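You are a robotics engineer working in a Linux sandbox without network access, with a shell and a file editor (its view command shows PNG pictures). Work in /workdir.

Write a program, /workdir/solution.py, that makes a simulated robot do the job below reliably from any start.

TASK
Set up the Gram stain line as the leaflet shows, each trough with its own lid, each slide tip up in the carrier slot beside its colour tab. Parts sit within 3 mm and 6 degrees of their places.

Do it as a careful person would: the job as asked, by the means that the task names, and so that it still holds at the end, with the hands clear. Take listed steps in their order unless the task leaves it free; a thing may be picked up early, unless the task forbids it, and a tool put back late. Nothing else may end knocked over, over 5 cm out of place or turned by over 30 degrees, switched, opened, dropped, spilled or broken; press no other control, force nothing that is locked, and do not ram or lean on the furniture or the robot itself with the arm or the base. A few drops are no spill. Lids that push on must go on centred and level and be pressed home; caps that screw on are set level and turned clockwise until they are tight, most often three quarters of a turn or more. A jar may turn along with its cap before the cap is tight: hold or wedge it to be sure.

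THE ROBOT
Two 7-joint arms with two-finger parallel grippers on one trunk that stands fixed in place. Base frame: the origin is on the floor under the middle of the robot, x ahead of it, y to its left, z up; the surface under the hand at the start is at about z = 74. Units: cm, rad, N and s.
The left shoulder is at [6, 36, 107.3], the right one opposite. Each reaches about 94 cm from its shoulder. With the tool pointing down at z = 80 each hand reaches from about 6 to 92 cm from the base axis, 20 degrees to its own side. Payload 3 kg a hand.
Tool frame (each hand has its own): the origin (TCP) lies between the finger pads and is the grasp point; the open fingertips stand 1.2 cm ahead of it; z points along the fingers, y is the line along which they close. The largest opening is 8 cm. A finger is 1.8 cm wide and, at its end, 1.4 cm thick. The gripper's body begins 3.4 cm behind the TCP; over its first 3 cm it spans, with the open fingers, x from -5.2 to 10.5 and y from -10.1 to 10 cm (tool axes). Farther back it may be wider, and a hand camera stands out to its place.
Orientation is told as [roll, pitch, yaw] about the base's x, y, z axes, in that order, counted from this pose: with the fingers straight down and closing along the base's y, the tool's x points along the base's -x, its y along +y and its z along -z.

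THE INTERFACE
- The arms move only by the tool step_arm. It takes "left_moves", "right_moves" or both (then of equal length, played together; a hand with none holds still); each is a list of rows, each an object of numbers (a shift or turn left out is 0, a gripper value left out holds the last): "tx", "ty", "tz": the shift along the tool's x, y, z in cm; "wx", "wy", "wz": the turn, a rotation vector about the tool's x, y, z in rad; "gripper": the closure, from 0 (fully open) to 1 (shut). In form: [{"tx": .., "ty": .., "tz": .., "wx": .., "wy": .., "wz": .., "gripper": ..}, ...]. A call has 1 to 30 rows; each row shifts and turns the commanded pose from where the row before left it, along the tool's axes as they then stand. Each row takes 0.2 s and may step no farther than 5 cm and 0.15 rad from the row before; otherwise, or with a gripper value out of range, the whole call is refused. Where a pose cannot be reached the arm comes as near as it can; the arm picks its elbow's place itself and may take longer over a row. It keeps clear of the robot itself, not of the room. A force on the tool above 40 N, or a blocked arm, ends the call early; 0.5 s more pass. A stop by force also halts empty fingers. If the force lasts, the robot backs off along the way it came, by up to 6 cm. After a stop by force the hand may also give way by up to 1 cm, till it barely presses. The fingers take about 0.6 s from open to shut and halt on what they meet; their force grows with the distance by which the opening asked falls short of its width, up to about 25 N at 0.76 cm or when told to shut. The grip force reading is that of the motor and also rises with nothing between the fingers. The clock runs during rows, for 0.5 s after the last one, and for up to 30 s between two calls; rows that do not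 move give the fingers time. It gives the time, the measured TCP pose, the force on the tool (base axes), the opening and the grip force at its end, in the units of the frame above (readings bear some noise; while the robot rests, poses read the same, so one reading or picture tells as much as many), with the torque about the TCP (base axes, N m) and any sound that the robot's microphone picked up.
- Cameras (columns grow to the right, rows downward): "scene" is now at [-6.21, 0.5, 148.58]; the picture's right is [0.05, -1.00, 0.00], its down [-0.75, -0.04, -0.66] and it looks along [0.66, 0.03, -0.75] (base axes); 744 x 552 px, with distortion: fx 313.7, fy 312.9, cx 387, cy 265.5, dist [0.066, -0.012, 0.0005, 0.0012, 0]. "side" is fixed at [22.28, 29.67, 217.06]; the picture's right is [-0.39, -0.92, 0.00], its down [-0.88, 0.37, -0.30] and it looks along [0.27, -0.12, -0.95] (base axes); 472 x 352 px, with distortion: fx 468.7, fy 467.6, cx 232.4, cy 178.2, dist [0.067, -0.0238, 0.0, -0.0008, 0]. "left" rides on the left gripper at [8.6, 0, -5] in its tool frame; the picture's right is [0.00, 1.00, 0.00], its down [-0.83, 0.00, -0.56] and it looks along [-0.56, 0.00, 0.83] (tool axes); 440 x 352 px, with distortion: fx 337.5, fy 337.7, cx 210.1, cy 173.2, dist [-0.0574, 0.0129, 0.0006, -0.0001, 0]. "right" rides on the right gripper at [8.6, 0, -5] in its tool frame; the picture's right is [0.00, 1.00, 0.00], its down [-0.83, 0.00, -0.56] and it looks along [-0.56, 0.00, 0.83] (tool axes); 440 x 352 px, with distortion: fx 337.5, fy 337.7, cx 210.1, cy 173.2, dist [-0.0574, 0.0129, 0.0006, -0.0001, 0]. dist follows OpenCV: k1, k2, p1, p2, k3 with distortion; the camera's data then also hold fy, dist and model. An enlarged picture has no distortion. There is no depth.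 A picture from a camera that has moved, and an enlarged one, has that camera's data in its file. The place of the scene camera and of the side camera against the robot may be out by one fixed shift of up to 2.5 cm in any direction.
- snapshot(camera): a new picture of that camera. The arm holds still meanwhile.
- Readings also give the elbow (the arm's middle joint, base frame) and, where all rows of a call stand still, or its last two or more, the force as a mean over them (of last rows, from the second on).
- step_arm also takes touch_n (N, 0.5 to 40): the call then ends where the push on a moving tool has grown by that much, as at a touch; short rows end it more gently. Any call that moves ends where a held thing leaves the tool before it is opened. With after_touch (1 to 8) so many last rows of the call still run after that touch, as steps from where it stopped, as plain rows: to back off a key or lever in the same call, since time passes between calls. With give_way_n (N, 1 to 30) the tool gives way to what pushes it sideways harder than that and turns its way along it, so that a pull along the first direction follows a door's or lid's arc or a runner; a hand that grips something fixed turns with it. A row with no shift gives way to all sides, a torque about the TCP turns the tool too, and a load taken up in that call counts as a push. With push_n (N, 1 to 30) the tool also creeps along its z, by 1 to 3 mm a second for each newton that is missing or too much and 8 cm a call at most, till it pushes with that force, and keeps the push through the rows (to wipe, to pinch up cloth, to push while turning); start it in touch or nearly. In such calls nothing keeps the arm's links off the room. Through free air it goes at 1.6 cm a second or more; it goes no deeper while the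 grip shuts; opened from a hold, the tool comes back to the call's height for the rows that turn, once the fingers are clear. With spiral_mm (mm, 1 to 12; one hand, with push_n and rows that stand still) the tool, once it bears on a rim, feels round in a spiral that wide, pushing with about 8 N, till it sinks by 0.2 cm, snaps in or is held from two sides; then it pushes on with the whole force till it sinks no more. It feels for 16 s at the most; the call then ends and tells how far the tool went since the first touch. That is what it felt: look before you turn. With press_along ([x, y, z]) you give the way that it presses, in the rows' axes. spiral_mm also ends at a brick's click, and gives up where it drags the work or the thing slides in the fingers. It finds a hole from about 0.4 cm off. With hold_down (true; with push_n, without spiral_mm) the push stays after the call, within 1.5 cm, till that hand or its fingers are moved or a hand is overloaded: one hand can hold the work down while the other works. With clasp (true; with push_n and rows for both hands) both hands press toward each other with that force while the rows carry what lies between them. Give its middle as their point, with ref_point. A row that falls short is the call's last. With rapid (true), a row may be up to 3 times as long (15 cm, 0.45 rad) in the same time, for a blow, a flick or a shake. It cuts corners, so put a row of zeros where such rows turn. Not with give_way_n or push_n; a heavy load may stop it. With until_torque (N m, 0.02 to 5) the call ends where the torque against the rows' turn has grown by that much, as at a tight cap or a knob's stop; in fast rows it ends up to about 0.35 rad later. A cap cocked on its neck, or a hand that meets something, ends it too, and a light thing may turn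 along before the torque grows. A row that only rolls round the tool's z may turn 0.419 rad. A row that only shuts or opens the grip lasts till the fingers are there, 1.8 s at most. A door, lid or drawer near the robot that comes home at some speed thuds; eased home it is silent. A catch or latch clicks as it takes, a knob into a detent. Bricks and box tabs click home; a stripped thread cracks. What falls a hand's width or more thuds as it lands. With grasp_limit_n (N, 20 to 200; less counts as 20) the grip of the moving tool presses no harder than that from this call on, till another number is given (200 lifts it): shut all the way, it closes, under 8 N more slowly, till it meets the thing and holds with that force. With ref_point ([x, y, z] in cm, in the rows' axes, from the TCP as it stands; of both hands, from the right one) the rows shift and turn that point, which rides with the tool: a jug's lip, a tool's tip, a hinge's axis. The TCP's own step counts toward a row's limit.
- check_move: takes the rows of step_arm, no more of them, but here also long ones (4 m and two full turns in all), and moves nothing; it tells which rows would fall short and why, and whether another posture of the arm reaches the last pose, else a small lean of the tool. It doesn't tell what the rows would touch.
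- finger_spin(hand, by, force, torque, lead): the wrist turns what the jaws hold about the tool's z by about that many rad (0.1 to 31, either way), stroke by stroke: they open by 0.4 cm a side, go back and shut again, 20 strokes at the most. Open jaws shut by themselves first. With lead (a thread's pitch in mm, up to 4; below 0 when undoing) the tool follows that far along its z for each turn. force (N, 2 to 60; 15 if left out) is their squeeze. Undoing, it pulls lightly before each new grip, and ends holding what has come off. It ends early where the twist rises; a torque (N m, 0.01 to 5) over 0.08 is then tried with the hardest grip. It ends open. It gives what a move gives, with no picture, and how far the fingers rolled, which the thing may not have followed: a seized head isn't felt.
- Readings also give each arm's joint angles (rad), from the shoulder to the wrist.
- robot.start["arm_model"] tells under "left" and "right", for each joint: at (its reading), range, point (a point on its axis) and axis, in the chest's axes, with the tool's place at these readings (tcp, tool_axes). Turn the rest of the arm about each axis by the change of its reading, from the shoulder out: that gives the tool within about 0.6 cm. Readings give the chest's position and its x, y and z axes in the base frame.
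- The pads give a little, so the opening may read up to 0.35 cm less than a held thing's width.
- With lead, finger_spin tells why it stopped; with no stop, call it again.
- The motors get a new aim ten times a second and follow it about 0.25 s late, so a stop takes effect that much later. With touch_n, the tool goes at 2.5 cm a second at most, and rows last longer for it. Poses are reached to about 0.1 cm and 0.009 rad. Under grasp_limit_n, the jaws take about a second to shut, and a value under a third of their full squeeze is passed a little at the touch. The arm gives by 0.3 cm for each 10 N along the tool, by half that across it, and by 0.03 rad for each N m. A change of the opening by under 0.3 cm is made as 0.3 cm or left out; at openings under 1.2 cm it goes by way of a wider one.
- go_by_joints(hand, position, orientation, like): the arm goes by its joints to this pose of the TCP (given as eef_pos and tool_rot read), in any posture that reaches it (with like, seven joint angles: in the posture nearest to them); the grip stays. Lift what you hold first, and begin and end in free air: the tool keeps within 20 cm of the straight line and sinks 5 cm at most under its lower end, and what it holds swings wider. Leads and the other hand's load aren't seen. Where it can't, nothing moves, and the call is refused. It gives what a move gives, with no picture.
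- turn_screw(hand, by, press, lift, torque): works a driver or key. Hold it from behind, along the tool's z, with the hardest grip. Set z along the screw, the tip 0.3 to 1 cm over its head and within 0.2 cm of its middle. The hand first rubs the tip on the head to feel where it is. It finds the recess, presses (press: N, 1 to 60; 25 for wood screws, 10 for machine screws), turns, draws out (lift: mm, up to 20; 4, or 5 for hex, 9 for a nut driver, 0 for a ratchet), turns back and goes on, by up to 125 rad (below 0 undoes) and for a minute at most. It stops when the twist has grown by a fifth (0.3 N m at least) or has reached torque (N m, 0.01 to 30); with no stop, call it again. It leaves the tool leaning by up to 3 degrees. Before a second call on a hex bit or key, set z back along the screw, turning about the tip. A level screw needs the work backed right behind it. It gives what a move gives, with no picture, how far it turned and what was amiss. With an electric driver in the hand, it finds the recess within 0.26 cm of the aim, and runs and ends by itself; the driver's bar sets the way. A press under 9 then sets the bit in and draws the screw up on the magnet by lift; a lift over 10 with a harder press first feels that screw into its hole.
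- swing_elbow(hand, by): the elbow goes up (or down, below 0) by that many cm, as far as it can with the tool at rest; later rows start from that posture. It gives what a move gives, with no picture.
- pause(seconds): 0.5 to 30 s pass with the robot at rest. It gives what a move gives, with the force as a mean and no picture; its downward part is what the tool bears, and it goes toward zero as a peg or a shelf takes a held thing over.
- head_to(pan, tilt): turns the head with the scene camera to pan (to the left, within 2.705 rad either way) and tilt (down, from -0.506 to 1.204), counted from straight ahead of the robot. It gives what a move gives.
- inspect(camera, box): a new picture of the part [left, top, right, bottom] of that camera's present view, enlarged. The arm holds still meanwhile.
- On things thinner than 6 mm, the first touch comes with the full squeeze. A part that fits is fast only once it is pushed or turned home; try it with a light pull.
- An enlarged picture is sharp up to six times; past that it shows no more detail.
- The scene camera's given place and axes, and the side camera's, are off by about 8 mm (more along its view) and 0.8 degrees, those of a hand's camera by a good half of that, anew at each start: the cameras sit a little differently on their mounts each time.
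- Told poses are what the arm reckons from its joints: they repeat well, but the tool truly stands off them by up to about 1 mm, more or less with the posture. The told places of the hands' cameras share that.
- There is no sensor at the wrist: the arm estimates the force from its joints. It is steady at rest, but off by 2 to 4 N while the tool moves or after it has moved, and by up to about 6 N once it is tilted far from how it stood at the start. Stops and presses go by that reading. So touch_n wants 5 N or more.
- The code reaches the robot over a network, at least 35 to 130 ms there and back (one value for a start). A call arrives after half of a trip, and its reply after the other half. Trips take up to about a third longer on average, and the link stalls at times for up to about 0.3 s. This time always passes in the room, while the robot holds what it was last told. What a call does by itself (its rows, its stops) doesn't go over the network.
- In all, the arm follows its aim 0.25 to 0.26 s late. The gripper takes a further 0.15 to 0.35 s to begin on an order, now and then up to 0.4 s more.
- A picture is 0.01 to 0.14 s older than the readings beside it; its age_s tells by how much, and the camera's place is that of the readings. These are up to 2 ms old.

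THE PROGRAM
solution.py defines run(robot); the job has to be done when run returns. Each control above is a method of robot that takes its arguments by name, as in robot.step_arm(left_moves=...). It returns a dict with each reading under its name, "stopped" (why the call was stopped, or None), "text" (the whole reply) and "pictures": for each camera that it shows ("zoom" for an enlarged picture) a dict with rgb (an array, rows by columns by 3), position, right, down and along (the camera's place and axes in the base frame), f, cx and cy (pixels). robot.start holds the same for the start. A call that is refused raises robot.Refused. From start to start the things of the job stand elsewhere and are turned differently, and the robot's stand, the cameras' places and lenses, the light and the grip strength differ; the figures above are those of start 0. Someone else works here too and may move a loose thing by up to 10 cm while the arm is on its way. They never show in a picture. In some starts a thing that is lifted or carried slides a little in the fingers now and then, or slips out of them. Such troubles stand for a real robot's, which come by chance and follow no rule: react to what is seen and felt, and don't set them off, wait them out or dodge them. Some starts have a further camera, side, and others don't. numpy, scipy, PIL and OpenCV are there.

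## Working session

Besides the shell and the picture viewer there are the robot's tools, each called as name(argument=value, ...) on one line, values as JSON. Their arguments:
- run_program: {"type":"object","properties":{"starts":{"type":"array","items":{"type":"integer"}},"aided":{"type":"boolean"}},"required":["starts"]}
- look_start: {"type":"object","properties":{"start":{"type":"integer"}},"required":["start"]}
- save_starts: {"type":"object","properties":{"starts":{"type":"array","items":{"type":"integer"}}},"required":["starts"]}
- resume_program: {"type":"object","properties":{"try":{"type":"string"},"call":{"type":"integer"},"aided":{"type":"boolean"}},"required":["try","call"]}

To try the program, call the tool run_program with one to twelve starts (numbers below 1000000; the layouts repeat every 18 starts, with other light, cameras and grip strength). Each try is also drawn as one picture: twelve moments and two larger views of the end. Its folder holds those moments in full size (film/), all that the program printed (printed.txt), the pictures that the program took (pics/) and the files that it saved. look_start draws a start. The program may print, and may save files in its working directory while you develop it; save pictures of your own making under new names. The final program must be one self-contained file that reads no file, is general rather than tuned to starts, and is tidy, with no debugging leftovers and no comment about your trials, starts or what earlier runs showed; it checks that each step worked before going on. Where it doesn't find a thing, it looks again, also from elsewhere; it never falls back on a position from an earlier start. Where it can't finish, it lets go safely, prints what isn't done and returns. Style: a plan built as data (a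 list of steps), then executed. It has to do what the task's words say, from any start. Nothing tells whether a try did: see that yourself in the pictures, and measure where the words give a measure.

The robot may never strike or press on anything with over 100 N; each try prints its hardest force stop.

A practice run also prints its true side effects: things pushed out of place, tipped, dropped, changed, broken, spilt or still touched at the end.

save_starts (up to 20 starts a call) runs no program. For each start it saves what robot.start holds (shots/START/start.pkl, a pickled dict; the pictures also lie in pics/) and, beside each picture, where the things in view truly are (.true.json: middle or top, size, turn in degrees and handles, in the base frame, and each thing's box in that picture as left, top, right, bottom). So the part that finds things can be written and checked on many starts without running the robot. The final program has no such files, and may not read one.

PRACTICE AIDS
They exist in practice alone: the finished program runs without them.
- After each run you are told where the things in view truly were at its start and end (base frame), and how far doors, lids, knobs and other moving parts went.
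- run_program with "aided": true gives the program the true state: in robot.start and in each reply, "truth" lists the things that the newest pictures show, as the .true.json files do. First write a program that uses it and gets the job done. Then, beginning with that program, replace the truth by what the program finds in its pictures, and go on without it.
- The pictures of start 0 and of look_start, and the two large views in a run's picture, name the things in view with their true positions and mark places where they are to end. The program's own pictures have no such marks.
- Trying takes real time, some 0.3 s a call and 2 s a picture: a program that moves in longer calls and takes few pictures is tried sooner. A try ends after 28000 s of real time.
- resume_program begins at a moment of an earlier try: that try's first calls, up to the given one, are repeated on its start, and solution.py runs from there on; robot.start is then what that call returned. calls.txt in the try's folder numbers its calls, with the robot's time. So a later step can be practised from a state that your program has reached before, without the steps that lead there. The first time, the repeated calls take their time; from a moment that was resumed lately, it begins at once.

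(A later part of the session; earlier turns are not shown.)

run_program(starts=[19,20,21,22,23,25,27,28,29,30,42,44], aided=true)

```text
start 19: the program ran to its end; ended at 947 s after 456 calls; force stops 0; side effects: gs carrier on the floor; picture: runs/012_start19/film.png
truly, at the start (base frame, cm): purple stain trough middle [61.9, -39.5, 77.0], turned 87.0 degrees; purple trough lid middle [70.8, 36.0, 75.3], turned -86.0 degrees; brown stain trough middle [54.0, 20.4, 77.0], turned -74.0 degrees; brown trough lid middle [58.9, -55.7, 75.3], turned -89.0 degrees; white stain trough middle [76.2, -34.1, 77.0], turned -142.0 degrees; white trough lid middle [76.1, 21.7, 75.3], turned 66.0 degrees; red stain trough middle [52.1, 32.8, 77.0], turned -88.0 degrees; red trough lid middle [52.7, -31.7, 75.3], turned 92.0 degrees; drip pan middle [52.4, 2.0, 75.1], turned 165.0 degrees; slide carrier middle [51.1, -15.9, 75.7], turned 16.0 degrees; green-tipped slide middle [77.6, -8.8, 78.6], turned -90.0 degrees; pink-tipped slide middle [77.5, 8.0, 78.6], turned -90.0 degrees; blue-tipped slide middle [77.6, -20.0, 78.6], turned -90.0 degrees; yellow-tipped slide middle [77.3, -3.2, 78.6], turned -90.0 degrees; orange-tipped slide middle [77.5, 2.4, 78.6], turned -90.0 degrees; white-tipped slide middle [77.3, -14.4, 78.6], turned -90.0 degrees
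truly, at the end (base frame, cm): purple stain trough middle [65.2, 10.3, 77.5], turned 90.0 degrees; purple trough lid middle [65.2, 10.4, 81.1], turned -90.0 degrees; brown stain trough middle [65.2, 2.7, 77.5], turned -90.0 degrees; brown trough lid middle [65.1, 2.7, 81.1], turned -90.0 degrees; white stain trough middle [65.3, -4.9, 77.5], turned 90.0 degrees; white trough lid middle [65.3, -4.9, 81.1], turned 90.0 degrees; red stain trough middle [65.2, -12.5, 77.5], turned -90.0 degrees; red trough lid middle [65.3, -12.5, 81.1], turned 90.0 degrees; drip pan middle [65.2, -20.0, 75.6], turned -90.0 degrees; slide carrier middle [32.2, 9.4, 1.8], turned -83.0 degrees; green-tipped slide middle [77.6, -8.8, 78.6], turned -90.0 degrees; pink-tipped slide middle [77.5, 8.0, 78.6], turned -90.0 degrees; blue-tipped slide middle [77.6, -20.0, 78.6], turned -90.0 degrees; yellow-tipped slide middle [77.3, -3.2, 78.6], turned -90.0 degrees; orange-tipped slide middle [77.5, 2.4, 78.6], turned -90.0 degrees; white-tipped slide middle [77.3, -14.4, 78.6], turned -90.0 degrees
purple trough: it slipped out of the right hand
black carrier: the fingers did not close on it
black carrier: it slipped out of the right hand
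black carrier: it was not found
black carrier: it was not found
black carrier: it was not found
Not done: black carrier, white slide, orange slide, yellow slide, blue slide, pink slide, green slide
clock 946.6 real 1502 calls 456

start 20: the program ran to its end; ended at 562 s after 316 calls; force stops 0; side effects: none; picture: runs/012_start20/film.png
truly, at the start (base frame, cm): purple stain trough middle [76.1, -40.6, 77.0], turned -20.0 degrees; purple trough lid middle [69.9, 35.4, 75.3], turned 86.0 degrees; brown stain trough middle [53.2, 25.0, 77.0], turned -94.0 degrees; brown trough lid middle [58.2, -43.9, 75.3], turned -114.0 degrees; white stain trough middle [61.9, -31.2, 77.0], turned -106.0 degrees; white trough lid middle [68.9, 26.5, 75.3], turned -86.0 degrees; red stain trough middle [48.7, 39.8, 77.0], turned 132.0 degrees; red trough lid middle [47.5, -28.5, 75.3], turned 37.0 degrees; drip pan middle [46.1, 3.1, 75.1], turned 168.0 degrees; slide carrier middle [44.8, -13.1, 75.7], turned -1.0 degrees; green-tipped slide middle [72.5, -3.8, 78.6], turned -90.0 degrees; pink-tipped slide middle [72.5, 13.0, 78.6], turned -90.0 degrees; blue-tipped slide middle [72.6, -15.0, 78.6], turned -90.0 degrees; yellow-tipped slide middle [72.3, 1.8, 78.6], turned -90.0 degrees; orange-tipped slide middle [72.5, 7.4, 78.6], turned -90.0 degrees; white-tipped slide middle [72.3, -9.4, 78.6], turned -90.0 degrees
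truly, at the end (base frame, cm): purple stain trough middle [60.1, 15.4, 77.5], turned -90.0 degrees; purple trough lid middle [60.1, 15.4, 81.1], turned 90.0 degrees; brown stain trough middle [60.2, 7.8, 77.5], turned -90.0 degrees; brown trough lid middle [60.2, 7.7, 81.1], turned -90.0 degrees; white stain trough middle [60.2, 0.2, 77.5], turned -90.0 degrees; white trough lid middle [60.2, 0.1, 81.1], turned -90.0 degrees; red stain trough middle [60.2, -7.5, 77.5], turned 90.0 degrees; red trough lid middle [60.1, -7.4, 81.1], turned -90.0 degrees; drip pan middle [60.2, -15.0, 75.6], turned 90.0 degrees; slide carrier middle [60.1, -15.0, 76.6], turned -90.0 degrees; green-tipped slide middle [56.4, -15.0, 79.1], turned -91.0 degrees; pink-tipped slide middle [57.8, -15.0, 79.1], turned -90.0 degrees; blue-tipped slide middle [59.4, -15.0, 79.1], turned -90.0 degrees; yellow-tipped slide middle [60.8, -15.0, 79.1], turned -90.0 degrees; orange-tipped slide middle [62.3, -15.1, 79.1], turned -90.0 degrees; white-tipped slide middle [63.7, -15.0, 79.1], turned -91.0 degrees
The stain line is set up.
clock 562.3 real 946 calls 316

start 21: the program ran to its end; ended at 600 s after 332 calls; force stops 0; side effects: none; picture: runs/012_start21/film.png
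truly, at the start (base frame, cm): purple stain trough middle [67.3, -43.8, 77.0], turned -139.0 degrees; purple trough lid middle [73.4, 23.8, 75.3], turned 180.0 degrees; brown stain trough middle [43.8, 20.3, 77.0], turned -86.0 degrees; brown trough lid middle [51.6, -45.8, 75.3], turned -142.0 degrees; white stain trough middle [64.8, -31.1, 77.0], turned -88.0 degrees; white trough lid middle [61.6, 18.9, 75.3], turned -83.0 degrees; red stain trough middle [53.3, 31.4, 77.0], turned -34.0 degrees; red trough lid middle [50.8, -29.9, 75.3], turned -82.0 degrees; drip pan middle [39.6, 6.8, 75.1], turned -1.0 degrees; slide carrier middle [40.9, -18.1, 75.7], turned -33.0 degrees; green-tipped slide middle [67.6, -8.8, 78.6], turned -90.0 degrees; pink-tipped slide middle [67.5, 8.0, 78.6], turned -90.0 degrees; blue-tipped slide middle [67.6, -20.0, 78.6], turned -90.0 degrees; yellow-tipped slide middle [67.3, -3.2, 78.6], turned -90.0 degrees; orange-tipped slide middle [67.5, 2.4, 78.6], turned -90.0 degrees; white-tipped slide middle [67.3, -14.4, 78.6], turned -90.0 degrees
truly, at the end (base frame, cm): purple stain trough middle [55.2, 10.3, 77.5], turned -90.0 degrees; purple trough lid middle [55.2, 10.3, 81.1], turned -90.0 degrees; brown stain trough middle [55.2, 2.7, 77.5], turned -90.0 degrees; brown trough lid middle [55.2, 2.7, 81.1], turned -90.0 degrees; white stain trough middle [55.3, -4.8, 77.5], turned -90.0 degrees; white trough lid middle [55.3, -4.8, 81.1], turned -90.0 degrees; red stain trough middle [55.1, -12.5, 77.5], turned 90.0 degrees; red trough lid middle [55.1, -12.5, 81.1], turned -90.0 degrees; drip pan middle [55.2, -20.1, 75.6], turned -90.0 degrees; slide carrier middle [55.2, -20.2, 76.6], turned -91.0 degrees; green-tipped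 slide middle [51.5, -20.2, 79.1], turned -91.0 degrees; pink-tipped slide middle [52.9, -20.2, 79.1], turned -90.0 degrees; blue-tipped slide middle [54.4, -20.2, 79.1], turned -91.0 degrees; yellow-tipped slide middle [55.9, -20.3, 79.1], turned -91.0 degrees; orange-tipped slide middle [57.4, -20.2, 79.1], turned -91.0 degrees; white-tipped slide middle [58.9, -20.3, 79.1], turned -91.0 degrees
brown trough: it is not where it was
The stain line is set up.
clock 599.4 real 1008 calls 332

start 22: the program ran to its end; ended at 692 s after 423 calls; force stops 0; side effects: none; picture: runs/012_start22/film.png
truly, at the start (base frame, cm): purple stain trough middle [69.7, -44.6, 77.0], turned -105.0 degrees; purple trough lid middle [60.8, 35.0, 75.3], turned 14.0 degrees; brown stain trough middle [48.2, 17.7, 77.0], turned -27.0 degrees; brown trough lid middle [52.2, -42.5, 75.3], turned -94.0 degrees; white stain trough middle [68.2, -33.0, 77.0], turned -91.0 degrees; white trough lid middle [69.5, 18.4, 75.3], turned -86.0 degrees; red stain trough middle [48.0, 31.2, 77.0], turned -179.0 degrees; red trough lid middle [52.0, -32.7, 75.3], turned -95.0 degrees; drip pan middle [46.1, 3.1, 75.1], turned 104.0 degrees; slide carrier middle [47.0, -22.4, 75.7], turned -5.0 degrees; green-tipped slide middle [72.6, -8.8, 78.6], turned -90.0 degrees; pink-tipped slide middle [72.5, 8.0, 78.6], turned -90.0 degrees; blue-tipped slide middle [72.6, -20.0, 78.6], turned -90.0 degrees; yellow-tipped slide middle [72.3, -3.2, 78.6], turned -90.0 degrees; orange-tipped slide middle [72.5, 2.4, 78.6], turned -90.0 degrees; white-tipped slide middle [72.3, -14.4, 78.6], turned -90.0 degrees
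truly, at the end (base frame, cm): purple stain trough middle [60.1, 10.3, 77.5], turned -90.0 degrees; purple trough lid middle [60.2, 10.3, 81.1], turned 90.0 degrees; brown stain trough middle [60.2, 2.8, 77.5], turned -90.0 degrees; brown trough lid middle [60.1, 2.7, 81.1], turned -90.0 degrees; white stain trough middle [60.1, -4.8, 77.5], turned -90.0 degrees; white trough lid middle [60.1, -4.9, 81.1], turned -90.0 degrees; red stain trough middle [60.1, -12.5, 77.5], turned -90.0 degrees; red trough lid middle [60.2, -12.5, 81.1], turned -90.0 degrees; drip pan middle [60.2, -20.1, 75.6], turned 90.0 degrees; slide carrier middle [60.2, -20.0, 76.6], turned -90.0 degrees; green-tipped slide middle [56.5, -20.0, 79.1], turned -90.0 degrees; pink-tipped slide middle [57.9, -20.1, 79.1], turned -91.0 degrees; blue-tipped slide middle [59.4, -20.1, 79.1], turned -90.0 degrees; yellow-tipped slide middle [60.9, -20.1, 79.1], turned -90.0 degrees; orange-tipped slide middle [62.4, -20.0, 79.1], turned -91.0 degrees; white-tipped slide middle [64.0, -20.0, 79.1], turned -91.0 degrees
white lid: it slipped out of the left hand
yellow slide: it does not go into its place
yellow slide: it does not go into its place
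The stain line is set up.
clock 691.4 real 1172 calls 423

start 23: the program ran to its end; ended at 658 s after 358 calls; force stops 0; side effects: none; picture: runs/012_start23/film.png
truly, at the start (base frame, cm): purple stain trough middle [75.6, -47.7, 77.0], turned -104.0 degrees; purple trough lid middle [81.9, 39.9, 75.3], turned -57.0 degrees; brown stain trough middle [54.2, 24.9, 77.0], turned 51.0 degrees; brown trough lid middle [57.5, -47.9, 75.3], turned -1.0 degrees; white stain trough middle [71.5, -36.1, 77.0], turned -77.0 degrees; white trough lid middle [72.5, 20.6, 75.3], turned -103.0 degrees; red stain trough middle [56.5, 42.3, 77.0], turned -35.0 degrees; red trough lid middle [51.2, -33.3, 75.3], turned -159.0 degrees; drip pan middle [50.9, 10.4, 75.1], turned 15.0 degrees; slide carrier middle [51.9, -7.6, 75.7], turned 1.0 degrees; green-tipped slide middle [77.6, -8.8, 78.6], turned -90.0 degrees; pink-tipped slide middle [77.5, 8.0, 78.6], turned -90.0 degrees; blue-tipped slide middle [77.6, -20.0, 78.6], turned -90.0 degrees; yellow-tipped slide middle [77.3, -3.2, 78.6], turned -90.0 degrees; orange-tipped slide middle [77.5, 2.4, 78.6], turned -90.0 degrees; white-tipped slide middle [77.3, -14.4, 78.6], turned -90.0 degrees
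truly, at the end (base frame, cm): purple stain trough middle [65.1, 10.4, 77.5], turned -90.0 degrees; purple trough lid middle [65.2, 10.4, 81.1], turned -90.0 degrees; brown stain trough middle [65.2, 2.7, 77.5], turned 90.0 degrees; brown trough lid middle [65.2, 2.7, 81.1], turned -90.0 degrees; white stain trough middle [65.3, -4.8, 77.5], turned -90.0 degrees; white trough lid middle [65.3, -4.9, 81.1], turned -90.0 degrees; red stain trough middle [65.2, -12.5, 77.5], turned -90.0 degrees; red trough lid middle [65.2, -12.5, 81.1], turned 90.0 degrees; drip pan middle [65.2, -20.1, 75.6], turned 90.0 degrees; slide carrier middle [65.1, -20.1, 76.6], turned -90.0 degrees; green-tipped slide middle [61.4, -20.1, 79.1], turned -90.0 degrees; pink-tipped slide middle [62.9, -20.0, 79.1], turned -90.0 degrees; blue-tipped slide middle [64.4, -20.0, 79.1], turned -90.0 degrees; yellow-tipped slide middle [65.8, -20.1, 79.1], turned -90.0 degrees; orange-tipped slide middle [67.3, -20.1, 79.1], turned -90.0 degrees; white-tipped slide middle [68.7, -20.1, 79.1], turned -90.0 degrees
brown trough: the fingers did not close on it
purple lid: it slipped out of the left hand
The stain line is set up.
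clock 657.8 real 1087 calls 358

start 25: the program ran to its end; ended at 615 s after 333 calls; force stops 0; side effects: none; picture: runs/012_start25/film.png
truly, at the start (base frame, cm): purple stain trough middle [65.0, -38.9, 77.0], turned 120.0 degrees; purple trough lid middle [51.6, 42.8, 75.3], turned -7.0 degrees; brown stain trough middle [47.2, 29.6, 77.0], turned -82.0 degrees; brown trough lid middle [42.0, -39.9, 75.3], turned 136.0 degrees; white stain trough middle [57.6, -23.7, 77.0], turned -96.0 degrees; white trough lid middle [60.5, 29.5, 75.3], turned 62.0 degrees; red stain trough middle [37.1, 43.2, 77.0], turned -88.0 degrees; red trough lid middle [38.4, -25.9, 75.3], turned 156.0 degrees; drip pan middle [37.0, 6.4, 75.1], turned 176.0 degrees; slide carrier middle [36.3, -12.6, 75.7], turned 70.0 degrees; green-tipped slide middle [62.5, 1.2, 78.6], turned -90.0 degrees; pink-tipped slide middle [62.5, 18.0, 78.6], turned -90.0 degrees; blue-tipped slide middle [62.6, -10.0, 78.6], turned -90.0 degrees; yellow-tipped slide middle [62.2, 6.8, 78.6], turned -90.0 degrees; orange-tipped slide middle [62.5, 12.4, 78.6], turned -90.0 degrees; white-tipped slide middle [62.3, -4.4, 78.6], turned -90.0 degrees
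truly, at the end (base frame, cm): purple stain trough middle [50.2, 20.3, 77.5], turned 90.0 degrees; purple trough lid middle [50.2, 20.2, 81.1], turned 90.0 degrees; brown stain trough middle [50.1, 12.7, 77.5], turned -90.0 degrees; brown trough lid middle [50.2, 12.8, 81.1], turned 90.0 degrees; white stain trough middle [50.1, 5.1, 77.5], turned -90.0 degrees; white trough lid middle [50.1, 5.1, 81.1], turned 90.0 degrees; red stain trough middle [50.2, -2.5, 77.5], turned -90.0 degrees; red trough lid middle [50.2, -2.5, 81.1], turned 90.0 degrees; drip pan middle [50.1, -10.1, 75.6], turned 90.0 degrees; slide carrier middle [50.2, -10.0, 76.6], turned 90.0 degrees; green-tipped slide middle [46.4, -10.0, 79.1], turned -90.0 degrees; pink-tipped slide middle [48.0, -10.0, 79.1], turned -90.0 degrees; blue-tipped slide middle [49.5, -10.0, 79.1], turned -90.0 degrees; yellow-tipped slide middle [51.0, -10.1, 79.1], turned -90.0 degrees; orange-tipped slide middle [52.4, -10.0, 79.1], turned -90.0 degrees; white-tipped slide middle [54.0, -10.0, 79.1], turned -90.0 degrees
brown trough: the hand met something on its way down
The stain line is set up.
clock 614.7 real 1018 calls 333

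start 27: the program ran to its end; ended at 653 s after 359 calls; force stops 0; side effects: none; picture: runs/012_start27/film.png
truly, at the start (base frame, cm): purple stain trough middle [68.6, -29.0, 77.0], turned -65.0 degrees; purple trough lid middle [60.0, 49.5, 75.3], turned -80.0 degrees; brown stain trough middle [47.6, 34.9, 77.0], turned -91.0 degrees; brown trough lid middle [51.3, -25.6, 75.3], turned 50.0 degrees; white stain trough middle [71.1, -16.3, 77.0], turned -20.0 degrees; white trough lid middle [75.2, 34.6, 75.3], turned -84.0 degrees; red stain trough middle [47.0, 46.1, 77.0], turned -30.0 degrees; red trough lid middle [50.8, -15.9, 75.3], turned 95.0 degrees; drip pan middle [46.0, 22.5, 75.1], turned -121.0 degrees; slide carrier middle [48.2, -0.3, 75.7], turned -17.0 degrees; green-tipped slide middle [72.5, 6.2, 78.6], turned -90.0 degrees; pink-tipped slide middle [72.5, 23.0, 78.6], turned -90.0 degrees; blue-tipped slide middle [72.5, -5.0, 78.6], turned -90.0 degrees; yellow-tipped slide middle [72.2, 11.8, 78.6], turned -90.0 degrees; orange-tipped slide middle [72.5, 17.4, 78.6], turned -90.0 degrees; white-tipped slide middle [72.3, 0.6, 78.6], turned -90.0 degrees
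truly, at the end (base frame, cm): purple stain trough middle [60.1, 25.3, 77.5], turned -90.0 degrees; purple trough lid middle [60.2, 25.3, 81.1], turned -90.0 degrees; brown stain trough middle [60.2, 17.7, 77.5], turned -90.0 degrees; brown trough lid middle [60.2, 17.7, 81.1], turned 90.0 degrees; white stain trough middle [60.2, 10.1, 77.5], turned -90.0 degrees; white trough lid middle [60.2, 10.2, 81.1], turned -90.0 degrees; red stain trough middle [60.2, 2.6, 77.5], turned -90.0 degrees; red trough lid middle [60.2, 2.5, 81.1], turned 90.0 degrees; drip pan middle [60.1, -5.0, 75.6], turned -90.0 degrees; slide carrier middle [60.0, -5.2, 76.6], turned -90.0 degrees; green-tipped slide middle [56.2, -5.2, 79.1], turned -90.0 degrees; pink-tipped slide middle [57.7, -5.2, 79.1], turned -91.0 degrees; blue-tipped slide middle [59.3, -5.2, 79.1], turned -90.0 degrees; yellow-tipped slide middle [60.7, -5.1, 79.1], turned -90.0 degrees; orange-tipped slide middle [62.2, -5.2, 79.1], turned -89.0 degrees; white-tipped slide middle [63.7, -5.2, 79.1], turned -90.0 degrees
brown trough: it slipped out of the left hand
brown trough: the fingers did not close on it
The stain line is set up.
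clock 653.3 real 1066 calls 359

start 28: the program ran to its end; ended at 611 s after 331 calls; force stops 0; side effects: none; picture: runs/012_start28/film.png
truly, at the start (base frame, cm): purple stain trough middle [61.0, -47.0, 77.0], turned -117.0 degrees; purple trough lid middle [67.9, 34.7, 75.3], turned 155.0 degrees; brown stain trough middle [50.5, 22.9, 77.0], turned -89.0 degrees; brown trough lid middle [49.4, -45.1, 75.3], turned 167.0 degrees; white stain trough middle [70.7, -33.3, 77.0], turned 12.0 degrees; white trough lid middle [78.2, 16.6, 75.3], turned -94.0 degrees; red stain trough middle [54.1, 41.2, 77.0], turned -138.0 degrees; red trough lid middle [49.7, -28.8, 75.3], turned 47.0 degrees; drip pan middle [47.5, 4.0, 75.1], turned -18.0 degrees; slide carrier middle [47.7, -15.2, 75.7], turned -177.0 degrees; green-tipped slide middle [72.6, -8.8, 78.6], turned -90.0 degrees; pink-tipped slide middle [72.5, 8.0, 78.6], turned -90.0 degrees; blue-tipped slide middle [72.6, -20.0, 78.6], turned -90.0 degrees; yellow-tipped slide middle [72.3, -3.2, 78.6], turned -90.0 degrees; orange-tipped slide middle [72.5, 2.4, 78.6], turned -90.0 degrees; white-tipped slide middle [72.3, -14.4, 78.6], turned -90.0 degrees
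truly, at the end (base frame, cm): purple stain trough middle [60.2, 10.3, 77.5], turned -89.0 degrees; purple trough lid middle [60.2, 10.3, 81.1], turned -90.0 degrees; brown stain trough middle [60.2, 2.8, 77.5], turned -90.0 degrees; brown trough lid middle [60.2, 2.7, 81.1], turned 90.0 degrees; white stain trough middle [60.2, -4.9, 77.5], turned -90.0 degrees; white trough lid middle [60.2, -4.9, 81.1], turned -90.0 degrees; red stain trough middle [60.2, -12.5, 77.5], turned -90.0 degrees; red trough lid middle [60.2, -12.4, 81.1], turned 90.0 degrees; drip pan middle [60.2, -20.1, 75.6], turned -90.0 degrees; slide carrier middle [60.1, -20.1, 76.6], turned 89.0 degrees; green-tipped slide middle [56.4, -20.0, 79.1], turned -91.0 degrees; pink-tipped slide middle [57.9, -20.1, 79.1], turned -91.0 degrees; blue-tipped slide middle [59.3, -20.1, 79.1], turned -91.0 degrees; yellow-tipped slide middle [60.8, -20.1, 79.1], turned -91.0 degrees; orange-tipped slide middle [62.3, -20.0, 79.1], turned -91.0 degrees; white-tipped slide middle [63.8, -20.2, 79.1], turned -91.0 degrees
white trough: the hand met something on its way down
The stain line is set up.
clock 611.0 real 1015 calls 331

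start 29: the program ran to its end; ended at 612 s after 344 calls; force stops 0; side effects: none; picture: runs/012_start29/film.png
truly, at the start (base frame, cm): purple stain trough middle [70.9, -35.1, 77.0], turned 98.0 degrees; purple trough lid middle [79.9, 32.5, 75.3], turned -50.0 degrees; brown stain trough middle [52.0, 26.5, 77.0], turned -89.0 degrees; brown trough lid middle [54.0, -36.2, 75.3], turned -55.0 degrees; white stain trough middle [69.5, -25.5, 77.0], turned 121.0 degrees; white trough lid middle [65.7, 27.3, 75.3], turned -109.0 degrees; red stain trough middle [52.2, 37.2, 77.0], turned 45.0 degrees; red trough lid middle [48.2, -24.1, 75.3], turned -106.0 degrees; drip pan middle [46.0, 15.8, 75.1], turned 163.0 degrees; slide carrier middle [45.9, -4.4, 75.7], turned 163.0 degrees; green-tipped slide middle [72.5, -3.8, 78.6], turned -90.0 degrees; pink-tipped slide middle [72.5, 13.0, 78.6], turned -90.0 degrees; blue-tipped slide middle [72.5, -15.0, 78.6], turned -90.0 degrees; yellow-tipped slide middle [72.3, 1.8, 78.6], turned -90.0 degrees; orange-tipped slide middle [72.5, 7.4, 78.6], turned -90.0 degrees; white-tipped slide middle [72.3, -9.4, 78.6], turned -90.0 degrees
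truly, at the end (base frame, cm): purple stain trough middle [60.2, 15.4, 77.5], turned 90.0 degrees; purple trough lid middle [60.2, 15.3, 81.1], turned -90.0 degrees; brown stain trough middle [60.2, 7.7, 77.5], turned -90.0 degrees; brown trough lid middle [60.2, 7.7, 81.1], turned -90.0 degrees; white stain trough middle [60.2, 0.1, 77.5], turned 90.0 degrees; white trough lid middle [60.2, 0.0, 81.1], turned -90.0 degrees; red stain trough middle [60.2, -7.5, 77.5], turned 90.0 degrees; red trough lid middle [60.2, -7.6, 81.1], turned -90.0 degrees; drip pan middle [60.2, -15.1, 75.6], turned 90.0 degrees; slide carrier middle [60.3, -15.2, 76.6], turned 89.0 degrees; green-tipped slide middle [56.5, -15.2, 79.1], turned -91.0 degrees; pink-tipped slide middle [57.9, -15.2, 79.1], turned -91.0 degrees; blue-tipped slide middle [59.5, -15.2, 79.1], turned -91.0 degrees; yellow-tipped slide middle [61.0, -15.2, 79.1], turned -91.0 degrees; orange-tipped slide middle [62.6, -15.3, 79.1], turned -91.0 degrees; white-tipped slide middle [64.0, -15.3, 79.1], turned -91.0 degrees
purple trough: the fingers did not close on it
The stain line is set up.
clock 611.5 real 1024 calls 344

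start 30: the program ran to its end; ended at 675 s after 376 calls; force stops 0; side effects: none; picture: runs/012_start30/film.png
truly, at the start (base frame, cm): purple stain trough middle [68.6, -50.7, 77.0], turned 3.0 degrees; purple trough lid middle [78.1, 32.2, 75.3], turned 60.0 degrees; brown stain trough middle [49.7, 19.4, 77.0], turned 98.0 degrees; brown trough lid middle [51.5, -52.2, 75.3], turned -140.0 degrees; white stain trough middle [65.6, -34.7, 77.0], turned 38.0 degrees; white trough lid middle [69.3, 17.9, 75.3], turned 60.0 degrees; red stain trough middle [52.3, 36.6, 77.0], turned 158.0 degrees; red trough lid middle [52.2, -33.1, 75.3], turned 81.0 degrees; drip pan middle [47.8, 1.1, 75.1], turned 165.0 degrees; slide carrier middle [44.2, -13.5, 75.7], turned 0.0 degrees; green-tipped slide middle [72.6, -8.8, 78.6], turned -90.0 degrees; pink-tipped slide middle [72.5, 8.0, 78.6], turned -90.0 degrees; blue-tipped slide middle [72.6, -20.0, 78.6], turned -90.0 degrees; yellow-tipped slide middle [72.3, -3.2, 78.6], turned -90.0 degrees; orange-tipped slide middle [72.5, 2.4, 78.6], turned -90.0 degrees; white-tipped slide middle [72.3, -14.4, 78.6], turned -90.0 degrees
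truly, at the end (base frame, cm): purple stain trough middle [60.2, 10.3, 77.5], turned -90.0 degrees; purple trough lid middle [60.1, 10.4, 81.1], turned 90.0 degrees; brown stain trough middle [60.2, 2.7, 77.5], turned 90.0 degrees; brown trough lid middle [60.2, 2.8, 81.1], turned -90.0 degrees; white stain trough middle [60.3, -4.9, 77.5], turned 90.0 degrees; white trough lid middle [60.3, -4.9, 81.1], turned 90.0 degrees; red stain trough middle [60.2, -12.5, 77.5], turned -90.0 degrees; red trough lid middle [60.3, -12.5, 81.1], turned 90.0 degrees; drip pan middle [60.3, -20.0, 75.6], turned 90.0 degrees; slide carrier middle [60.2, -19.9, 76.6], turned -89.0 degrees; green-tipped slide middle [56.5, -19.9, 79.1], turned -89.0 degrees; pink-tipped slide middle [57.9, -20.0, 79.1], turned -90.0 degrees; blue-tipped slide middle [59.5, -19.9, 79.1], turned -89.0 degrees; yellow-tipped slide middle [60.9, -20.0, 79.1], turned -89.0 degrees; orange-tipped slide middle [62.4, -20.0, 79.1], turned -89.0 degrees; white-tipped slide middle [63.9, -19.8, 79.1], turned -89.0 degrees
white trough: the hand met something on its way down
red trough: it slipped out of the left hand
The stain line is set up.
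clock 675.0 real 1090 calls 376

start 42: the program ran to its end; ended at 594 s after 315 calls; force stops 0; side effects: none; picture: runs/012_start42/film.png
truly, at the start (base frame, cm): purple stain trough middle [78.1, -32.7, 77.0], turned 65.0 degrees; purple trough lid middle [84.1, 47.6, 75.3], turned 116.0 degrees; brown stain trough middle [59.0, 34.4, 77.0], turned -82.0 degrees; brown trough lid middle [62.3, -28.6, 75.3], turned -87.0 degrees; white stain trough middle [76.9, -21.2, 77.0], turned -74.0 degrees; white trough lid middle [81.4, 34.5, 75.3], turned 33.0 degrees; red stain trough middle [60.5, 45.8, 77.0], turned -180.0 degrees; red trough lid middle [58.8, -19.0, 75.3], turned -118.0 degrees; drip pan middle [54.2, 14.7, 75.1], turned 0.0 degrees; slide carrier middle [55.7, -3.5, 75.7], turned 7.0 degrees; green-tipped slide middle [82.5, 6.2, 78.6], turned -90.0 degrees; pink-tipped slide middle [82.5, 23.0, 78.6], turned -90.0 degrees; blue-tipped slide middle [82.5, -5.0, 78.6], turned -90.0 degrees; yellow-tipped slide middle [82.2, 11.8, 78.6], turned -90.0 degrees; orange-tipped slide middle [82.5, 17.4, 78.6], turned -90.0 degrees; white-tipped slide middle [82.3, 0.6, 78.6], turned -90.0 degrees
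truly, at the end (base frame, cm): purple stain trough middle [70.1, 25.3, 77.5], turned 90.0 degrees; purple trough lid middle [70.1, 25.3, 81.1], turned 90.0 degrees; brown stain trough middle [70.2, 17.8, 77.5], turned -90.0 degrees; brown trough lid middle [70.2, 17.8, 81.1], turned -89.0 degrees; white stain trough middle [70.2, 10.1, 77.5], turned -90.0 degrees; white trough lid middle [70.3, 10.0, 81.1], turned 90.0 degrees; red stain trough middle [70.2, 2.5, 77.5], turned -90.0 degrees; red trough lid middle [70.3, 2.5, 81.1], turned -90.0 degrees; drip pan middle [70.2, -5.1, 75.6], turned -90.0 degrees; slide carrier middle [70.1, -5.0, 76.6], turned -90.0 degrees; green-tipped slide middle [66.4, -5.0, 79.1], turned -90.0 degrees; pink-tipped slide middle [67.8, -5.0, 79.1], turned -90.0 degrees; blue-tipped slide middle [69.4, -5.1, 79.1], turned -90.0 degrees; yellow-tipped slide middle [70.9, -5.0, 79.1], turned -90.0 degrees; orange-tipped slide middle [72.4, -5.0, 79.1], turned -90.0 degrees; white-tipped slide middle [73.9, -5.0, 79.1], turned -90.0 degrees
The stain line is set up.
clock 593.7 real 976 calls 315

start 44: the program ran to its end; ended at 537 s after 323 calls; force stops 0; side effects: none; picture: runs/012_start44/film.png
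truly, at the start (base frame, cm): purple stain trough middle [50.5, -41.2, 77.0], turned -45.0 degrees; purple trough lid middle [58.2, 39.2, 75.3], turned 50.0 degrees; brown stain trough middle [28.6, 28.8, 77.0], turned 32.0 degrees; brown trough lid middle [37.1, -41.1, 75.3], turned -5.0 degrees; white stain trough middle [47.4, -28.8, 77.0], turned -98.0 degrees; white trough lid middle [48.8, 27.9, 75.3], turned -105.0 degrees; red stain trough middle [30.6, 39.7, 77.0], turned -80.0 degrees; red trough lid middle [27.8, -28.9, 75.3], turned 124.0 degrees; drip pan middle [25.7, -1.2, 75.1], turned -51.0 degrees; slide carrier middle [27.1, -13.8, 75.7], turned 10.0 degrees; green-tipped slide middle [52.5, -3.8, 78.6], turned -90.0 degrees; pink-tipped slide middle [52.5, 13.0, 78.6], turned -90.0 degrees; blue-tipped slide middle [52.6, -15.0, 78.6], turned -90.0 degrees; yellow-tipped slide middle [52.3, 1.8, 78.6], turned -90.0 degrees; orange-tipped slide middle [52.5, 7.4, 78.6], turned -90.0 degrees; white-tipped slide middle [52.3, -9.4, 78.6], turned -90.0 degrees
truly, at the end (base frame, cm): purple stain trough middle [40.3, 15.3, 77.5], turned -90.0 degrees; purple trough lid middle [40.3, 15.4, 81.1], turned 90.0 degrees; brown stain trough middle [40.2, 7.7, 77.5], turned 90.0 degrees; brown trough lid middle [40.2, 7.7, 81.1], turned -90.0 degrees; white stain trough middle [40.3, 0.1, 77.5], turned -90.0 degrees; white trough lid middle [40.3, 0.1, 81.1], turned -90.0 degrees; red stain trough middle [40.2, -7.5, 77.5], turned -90.0 degrees; red trough lid middle [40.2, -7.5, 81.1], turned 90.0 degrees; drip pan middle [40.2, -15.1, 75.6], turned -90.0 degrees; slide carrier middle [40.2, -15.2, 76.6], turned 90.0 degrees; green-tipped slide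 middle [36.5, -15.1, 79.1], turned -90.0 degrees; pink-tipped slide middle [37.9, -15.2, 79.1], turned -90.0 degrees; blue-tipped slide middle [39.5, -15.1, 79.1], turned -90.0 degrees; yellow-tipped slide middle [41.0, -15.1, 79.1], turned -90.0 degrees; orange-tipped slide middle [42.4, -15.2, 79.1], turned -90.0 degrees; white-tipped slide middle [43.9, -15.2, 79.1], turned -90.0 degrees
The stain line is set up.
clock 537.2 real 936 calls 323
```

```bash
cd /workdir; grep -n "choose black" runs/012_start19/log.txt; awk '/choose black/{c++} c>=1' runs/012_start19/log.txt | grep -v "  fit\|check right" | cut -c1-240 | head -48
```

```text
273:379.3 choose black carrier ('right', 3.6, '[61.32 -20.24 78.90|0.000 -0.300 0.002]', '[52.39 -19.95 78.10|0.000 -0.300 1.856]') (4.5s)
291:416.0 choose black carrier ('right', 3.6, '[69.32 -20.23 78.39|0.000 0.200 0.002]', '[47.67 -5.49 77.59|-0.000 0.200 1.838]') (5.1s)
379.3 choose black carrier ('right', 3.6, '[61.32 -20.24 78.90|0.000 -0.300 0.002]', '[52.39 -19.95 78.10|0.000 -0.300 1.856]') (4.5s)
386.2   #231 r 6  [53.14, -22.2, 85.78] [0.0, -0.302, 1.857] F [-1.3, -1.1, -0.5] o 4.41   
386.2     track black [0.25 0.05 -0.05|-0.000 0.000 -0.008] 1.00
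386.2     track black [0.39 0.01 -0.05|-0.000 0.000 -0.008] 1.00
390.8   #234 r 17 {'touch_n': 7.0} [52.28, -19.86, 78.17] [0.0, -0.302, 1.847] F [-1.9, -0.3, 1.9] o 4.41   
391.9   #235 r 1 {'grasp_limit_n': 200} [52.28, -19.83, 78.09] [0.0, -0.302, 1.847] F [-1.6, -0.7, 1.7] o 0.0   
393.4   #236 r 1  [52.28, -19.84, 78.09] [0.0, -0.302, 1.847] F [-1.6, -0.8, 1.8] o 0.81   
395.4   #237 r 7  [52.93, -22.08, 85.79] [0.0, -0.302, 1.847] F [0.0, -1.7, -0.6] o 0.81   
395.4 release right black carrier ('[51.15 -15.89 73.98|-0.000 0.000 1.848]', 'TRUE [48.7, -9.4, 75.7] yaw 15.0 tilt 0 z [74.0, 77.4]') (0.0s)
395.4 recover right black carrier  (0.0s)
399.5   #238 r 18  [31.97, -50.02, 104.11] [0.0, -0.002, 0.0] F [0.2, -0.2, -0.3] o 8.0   
400.8   #239 swing [-7.52, -25.11, 134.9] [-0.621, -0.815, 0.124, 2.855, 0.103, 1.098, -0.585]
405.3   #242 r 14  [44.27, -5.95, 91.52] [-0.004, 0.0, -0.653] F [-2.8, -1.1, -0.7] o 8.0   
408.8   #245 r 14  [44.23, -12.55, 91.54] [0.0, 0.0, 0.647] F [-0.6, -0.6, -1.5] o 8.0   
412.5   #248 r 15  [51.06, -14.15, 91.49] [0.003, 0.0, 2.046] F [-2.3, 1.7, -0.8] o 8.0   
416.0   #251 r 14  [53.91, -8.28, 91.63] [-0.002, -0.002, -2.939] F [-1.3, -2.3, -1.0] o 8.0   
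416.0 IDENT black carrier 4 target [48.54 -9.22 75.83] (array([48.72, -9.35, 75.62]), 'tilt 0') TRUE [48.7, -9.4, 75.7] yaw 15.0 tilt 0 z [74.0, 77.4] (3s)
416.0 find_again black carrier [48.73 -9.35 74.03|0.000 0.000 -1.304] (4.2s)
416.0 choose black carrier ('right', 3.6, '[69.32 -20.23 78.39|0.000 0.200 0.002]', '[47.67 -5.49 77.59|-0.000 0.200 1.838]') (5.1s)
428.1   #254 r 16  [47.21, -4.02, 85.48] [-0.002, 0.202, 1.838] F [-1.0, -0.7, 1.2] o 4.39   
429.4   #255 swing [15.0, -19.5, 134.01] [-1.812, -0.389, 2.524, 2.262, 0.065, 0.649, -1.155]
429.4     track black [0.03 -0.04 -0.01|-0.000 -0.000 -0.001] 0.99
429.4     track black [0.17 -0.08 -0.02|0.000 -0.000 -0.001] 0.99
434.3   #258 r 17 {'touch_n': 7.0} [47.69, -5.58, 77.61] [-0.003, 0.195, 1.838] F [-0.6, -0.4, 2.2] o 4.39   
435.8   #259 r 1 {'grasp_limit_n': 200} [47.69, -5.58, 77.61] [-0.003, 0.195, 1.838] F [-0.5, -0.3, 2.1] o 3.54   
435.8     settle black [48.72 -9.36 73.96|0.004 0.001 -1.306] 0.93
435.8 pick black carrier (True, '[48.72 -9.36 73.96|0.004 0.001 -1.306]', 'TRUE [48.7, -9.4, 75.7] yaw 15.0 tilt 0 z [74.0, 77.4]') (1.0s)
438.4   #261 r 23  [48.83, -6.22, 86.75] [-0.005, 0.183, 1.747] F [-4.8, -1.3, 1.3] o 0.0 the held thing left the tool; th  ['thud']
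439.9   #262 r 1  [48.82, -6.24, 86.72] [-0.005, 0.185, 1.747] F [-4.1, -1.1, 1.2] o 0.81   
441.9   #263 r 7  [48.5, -4.83, 94.56] [-0.005, 0.185, 1.749] F [0.1, -0.9, -2.6] o 0.81   
441.9 release right black carrier ('[49.51 -10.09 83.11|0.005 0.013 -1.397]', 'TRUE [32.2, 9.4, 1.8] yaw -83.0 tilt 90 z [0.0, 3.6]') (0.0s)
441.9 recover right black carrier  (0.0s)
446.0   #264 r 18  [31.9, -50.0, 103.99] [0.002, -0.005, 0.002] F [-1.9, 1.0, 1.0] o 7.97   
447.2   #265 swing [-15.9, -48.8, 127.79] [-2.834, 1.07, 2.402, 2.815, -0.66, 1.319, 0.079]
451.3   #268 r 14  [45.15, -6.62, 91.41] [0.002, 0.0, -0.674] F [-1.1, -1.9, 0.1] o 7.97   
454.8   #271 r 14  [45.15, -13.35, 91.47] [0.002, 0.0, 0.616] F [-0.2, 0.2, 1.2] o 7.97   
458.5   #274 r 15  [51.96, -15.06, 91.43] [0.007, 0.007, 2.028] F [-1.2, -0.4, 0.3] o 7.97   
462.1   #277 r 14  [54.88, -9.16, 91.48] [-0.004, 0.002, -2.958] F [-1.0, -1.2, 3.4] o 7.97   
462.1 IDENT black carrier 4 target [ 49.51 -10.09  75.73] False TRUE [32.2, 9.4, 1.8] yaw -83.0 tilt 90 z [0.0, 3.6] (20s)
488.8   #279 r 30  [31.93, -50.05, 104.09] [-0.003, 0.0, 0.0] F [-0.2, 1.9, -0.9] o 7.97   
489.9   #280 swing [-15.88, -49.3, 127.52] [-2.819, 1.08, 2.391, 2.81, -0.672, 1.335, 0.093]
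499.7   #285 r 18  [56.55, -62.82, 91.46] [-0.004, -0.005, -1.796] F [-0.9, -0.7, -0.4] o 7.97   
500.8   #286 swing [17.42, -50.2, 134.4] [-1.206, 0.379, 0.737, 2.119, -0.367, 0.771, 1.555]
504.3   #289 r 14  [50.64, -65.61, 91.49] [0.003, -0.002, -0.487] F [-0.3, 0.1, 0.6] o 7.97   
505.4   #290 swing [14.11, -49.3, 136.01] [-1.435, 0.291, 0.846, 2.257, -0.33, 0.714, 0.133]
509.1   #293 r 15  [52.07, -72.42, 91.5] [0.007, 0.004, 0.906] F [-2.0, 0.9, -0.4] o 7.97   
510.6   #294 swing [17.17, -50.61, 134.29] [-1.124, 0.36, 0.471, 2.063, -0.232, 0.775, -1.415]
514.1   #297 r 14  [58.65, -72.44, 91.41] [0.002, 0.002, 2.211] F [-1.0, -0.3, 0.8] o 7.97   
```

```bash
cd /workdir && awk '/choose yellow/{c++} c>=1' runs/012_start22/log.txt | cut -c1-220 | head -60
```

```text
453.8 choose yellow slide ('right', 2.6, '[61.00 -19.95 82.34|0.000 0.000 0.001]', '[72.47 -2.99 81.94|0.000 -0.000 0.003]') (0.4s)
457.3   #271 r 8  [72.47, -2.89, 90.0] [0.0, 0.0, 0.0] F [-0.3, -1.8, -0.3] o 3.74   
457.3     track yellow [-0.08 -0.20 -0.04|0.007 -0.040 -0.001] 0.95
461.8   #274 r 17 {'touch_n': 7.0} [72.04, -3.14, 81.99] [0.005, -0.039, 0.0] F [0.4, -1.3, 1.8] o 3.74   
463.4   #275 r 1 {'grasp_limit_n': 20} [72.05, -3.15, 82.0] [0.005, -0.039, 0.002] F [0.0, -1.2, 1.4] o 2.55   
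463.4     track yellow [0.05 -0.04 -0.03|0.002 -0.003 -0.002] 0.98
463.4 pick yellow slide (True, '[72.44 -3.23 74.73|0.009 -0.043 0.001]', 'TRUE [72.3, -3.2, 78.6] yaw -90.0 tilt 2 z [74.8, 82.4]') (0.5s)
467.4   #277 r 14  [61.02, -19.83, 91.21] [0.0, 0.007, 0.008] F [-0.4, -0.8, 0.4] o 2.55   
467.4     track yellow [0.01 -0.00 -0.02|-0.001 0.004 0.000] 0.97
467.4 check_hold right ('[61.11 -19.93 83.92|0.004 0.002 0.007]', 'TRUE [61.1, -19.9, 87.8] yaw -90.0 tilt 0 z [84.0, 91.6]') (0.1s)
470.6   #279 r 12 {'touch_n': 7.0} [60.86, -19.86, 86.23] [-0.007, 0.009, -0.002] F [0.5, -0.2, 1.1] o 2.55   
470.6     track yellow [0.01 -0.00 -0.02|0.000 0.005 0.000] 0.98
470.6 check_hold right ('[60.90 -20.01 78.95|-0.005 0.003 -0.003]', 'TRUE [60.9, -19.9, 82.8] yaw -90.0 tilt 1 z [79.0, 86.6]') (0.1s)
470.6     fit [ 0.053  0.272 -0.005 -0.002] [0.67]
472.3   #281 r 4  [60.94, -19.54, 86.14] [0.0, -0.002, -0.002] F [-0.2, -0.5, 0.0] o 2.55   
472.3     track yellow [0.02 0.00 -0.02|-0.001 0.005 0.000] 0.99
472.3 check_hold right ('[61.06 -19.65 78.86|0.004 -0.007 -0.003]', 'TRUE [61.0, -19.6, 82.7] yaw -90.0 tilt 0 z [78.9, 86.5]') (0.1s)
472.3     fit [ 0.08  -0.196 -0.001  0.004] [0.56]
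473.9   #283 r 4  [61.02, -19.98, 86.23] [0.0, 0.007, 0.009] F [-0.8, 0.4, -1.1] o 2.55   
473.9     track yellow [0.02 -0.01 -0.02|-0.000 0.005 0.000] 0.99
473.9 check_hold right ('[61.09 -20.07 78.94|0.004 0.002 0.007]', 'TRUE [61.1, -20.0, 82.8] yaw -90.0 tilt 0 z [79.0, 86.6]') (0.1s)
473.9     fit [0.006 0.307 0.    0.005] [0.78]
475.6   #285 r 4  [60.93, -19.53, 86.18] [-0.008, 0.009, 0.009] F [-0.1, -1.3, -0.5] o 2.55   
475.6     track yellow [0.03 0.00 -0.03|-0.001 0.006 0.000] 1.00
475.6 check_hold right ('[60.99 -19.71 78.91|-0.005 0.003 0.007]', 'TRUE [61.0, -19.6, 82.8] yaw -90.0 tilt 1 z [79.0, 86.6]') (0.2s)
475.6     fit [ 0.114 -0.189 -0.001  0.005] [0.55]
477.4   #287 r 4  [61.02, -19.98, 86.15] [-0.004, 0.002, 0.009] F [-0.5, -1.6, 0.3] o 2.55   
477.4     track yellow [0.00 0.00 -0.01|0.001 0.004 -0.000] 1.00
477.4 check_hold right ('[61.17 -20.12 78.88|0.000 -0.003 0.007]', 'TRUE [61.1, -20.0, 82.8] yaw -90.0 tilt 0 z [79.0, 86.6]') (0.2s)
477.4     fit [-0.035  0.299  0.001  0.005] [0.79]
479.1   #289 r 4  [60.87, -19.54, 86.17] [-0.004, 0.002, 0.009] F [0.2, -1.9, 0.1] o 2.55   
479.1     track yellow [0.03 0.00 -0.02|-0.001 0.006 0.000] 0.99
479.1 check_hold right ('[60.99 -19.67 78.91|0.000 -0.003 0.007]', 'TRUE [60.9, -19.6, 82.8] yaw -90.0 tilt 0 z [79.0, 86.6]') (0.2s)
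479.1     fit [ 0.095 -0.181 -0.001  0.005] [0.59]
480.8   #291 r 4  [60.96, -19.98, 86.13] [-0.001, 0.011, 0.009] F [0.8, -1.0, 0.2] o 2.55   
480.8     track yellow [0.02 -0.01 -0.02|-0.000 0.005 0.000] 1.00
480.8 check_hold right ('[61.03 -20.09 78.85|0.001 0.006 0.007]', 'TRUE [61.0, -20.0, 82.7] yaw -90.0 tilt 0 z [78.9, 86.6]') (0.2s)
480.8     fit [0.002 0.313 0.001 0.005] [0.78]
482.6   #293 r 4  [60.9, -19.54, 86.16] [-0.003, 0.002, 0.009] F [1.2, -0.9, 1.0] o 2.55   
482.6     track yellow [0.03 0.00 -0.02|-0.001 0.005 0.000] 0.99
482.6 check_hold right ('[61.01 -19.68 78.90|0.000 -0.004 0.007]', 'TRUE [61.0, -19.6, 82.8] yaw -90.0 tilt 0 z [79.0, 86.6]') (0.2s)
482.6     fit [ 0.083 -0.186 -0.002  0.003] [0.56]
484.3   #295 r 4  [60.99, -19.98, 86.17] [-0.003, 0.002, 0.007] F [0.8, -0.2, 0.7] o 2.55   
487.6   #296 r 13  [72.01, -3.09, 91.19] [0.004, -0.038, 0.0] F [0.4, -1.1, -0.1] o 2.55   
487.6     track yellow [-0.01 -0.00 -0.01|0.000 -0.011 -0.000] 1.00
487.6 check_hold right ('[72.41 -3.22 83.92|0.007 -0.044 -0.001]', 'TRUE [72.2, -3.2, 87.8] yaw -90.0 tilt 2 z [84.0, 91.6]') (0.1s)
492.0   #298 r 18 {'touch_n': 7.0} [72.05, -3.12, 82.81] [0.011, -0.036, 0.0] F [1.0, -0.7, 0.4] o 2.55   
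493.6   #299 r 5 {'touch_n': 7.0} [72.11, -3.12, 82.0] [0.009, -0.036, 0.0] F [-1.6, -1.3, 6.3] o 2.55   
495.3   #300 r 1  [72.1, -3.14, 82.01] [0.011, -0.036, 0.0] F [-0.1, -0.5, 1.5] o 3.74   
497.3   #301 r 7  [71.74, -3.15, 89.71] [0.011, -0.036, 0.0] F [-0.4, 0.3, -1.7] o 3.74   
497.3 release right yellow slide ('[72.45 -3.08 74.78|0.013 -0.040 -0.001]', 'TRUE [72.2, -3.1, 78.6] yaw -90.0 tilt 4 z [74.8, 82.4]') (0.0s)
497.3 recover right yellow slide  (0.3s)
500.0   #303 r 10  [68.36, 0.7, 94.3] [0.0, 0.007, -0.752] F [-0.1, -0.6, -0.6] o 7.96   
503.6   #306 r 14  [67.59, -5.92, 94.39] [-0.002, 0.0, 0.541] F [1.1, -0.3, 0.6] o 7.96   
507.4   #309 r 15  [74.28, -8.0, 94.25] [0.003, 0.002, 1.95] F [0.0, 0.3, 0.6] o 7.96   
511.1   #312 r 14  [72.84, -2.97, 95.2] [-0.005, 0.304, -3.037] F [0.0, -1.4, -0.4] o 7.96   
511.1 IDENT yellow slide 4 target [72.3  -3.12 78.57] (array([72.2 , -3.18, 78.5 ]), 'tilt 4') TRUE [72.2, -3.1, 78.6] yaw -90.0 tilt 4 z [74.8, 82.4] (1s)
511.1 find_again yellow slide [72.48 -3.20 74.71|-0.006 -0.073 0.001] (1.4s)
511.1 choose yellow slide ('right', 2.6, '[61.00 -19.95 82.42|0.000 0.100 0.001]', '[71.95 -3.16 81.93|-0.006 0.027 0.000]') (0.4s)
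519.4   #315 r 30  [72.06, -3.0, 89.98] [-0.009, 0.028, -0.007] F [1.8, -0.3, 0.6] o 3.8   
```

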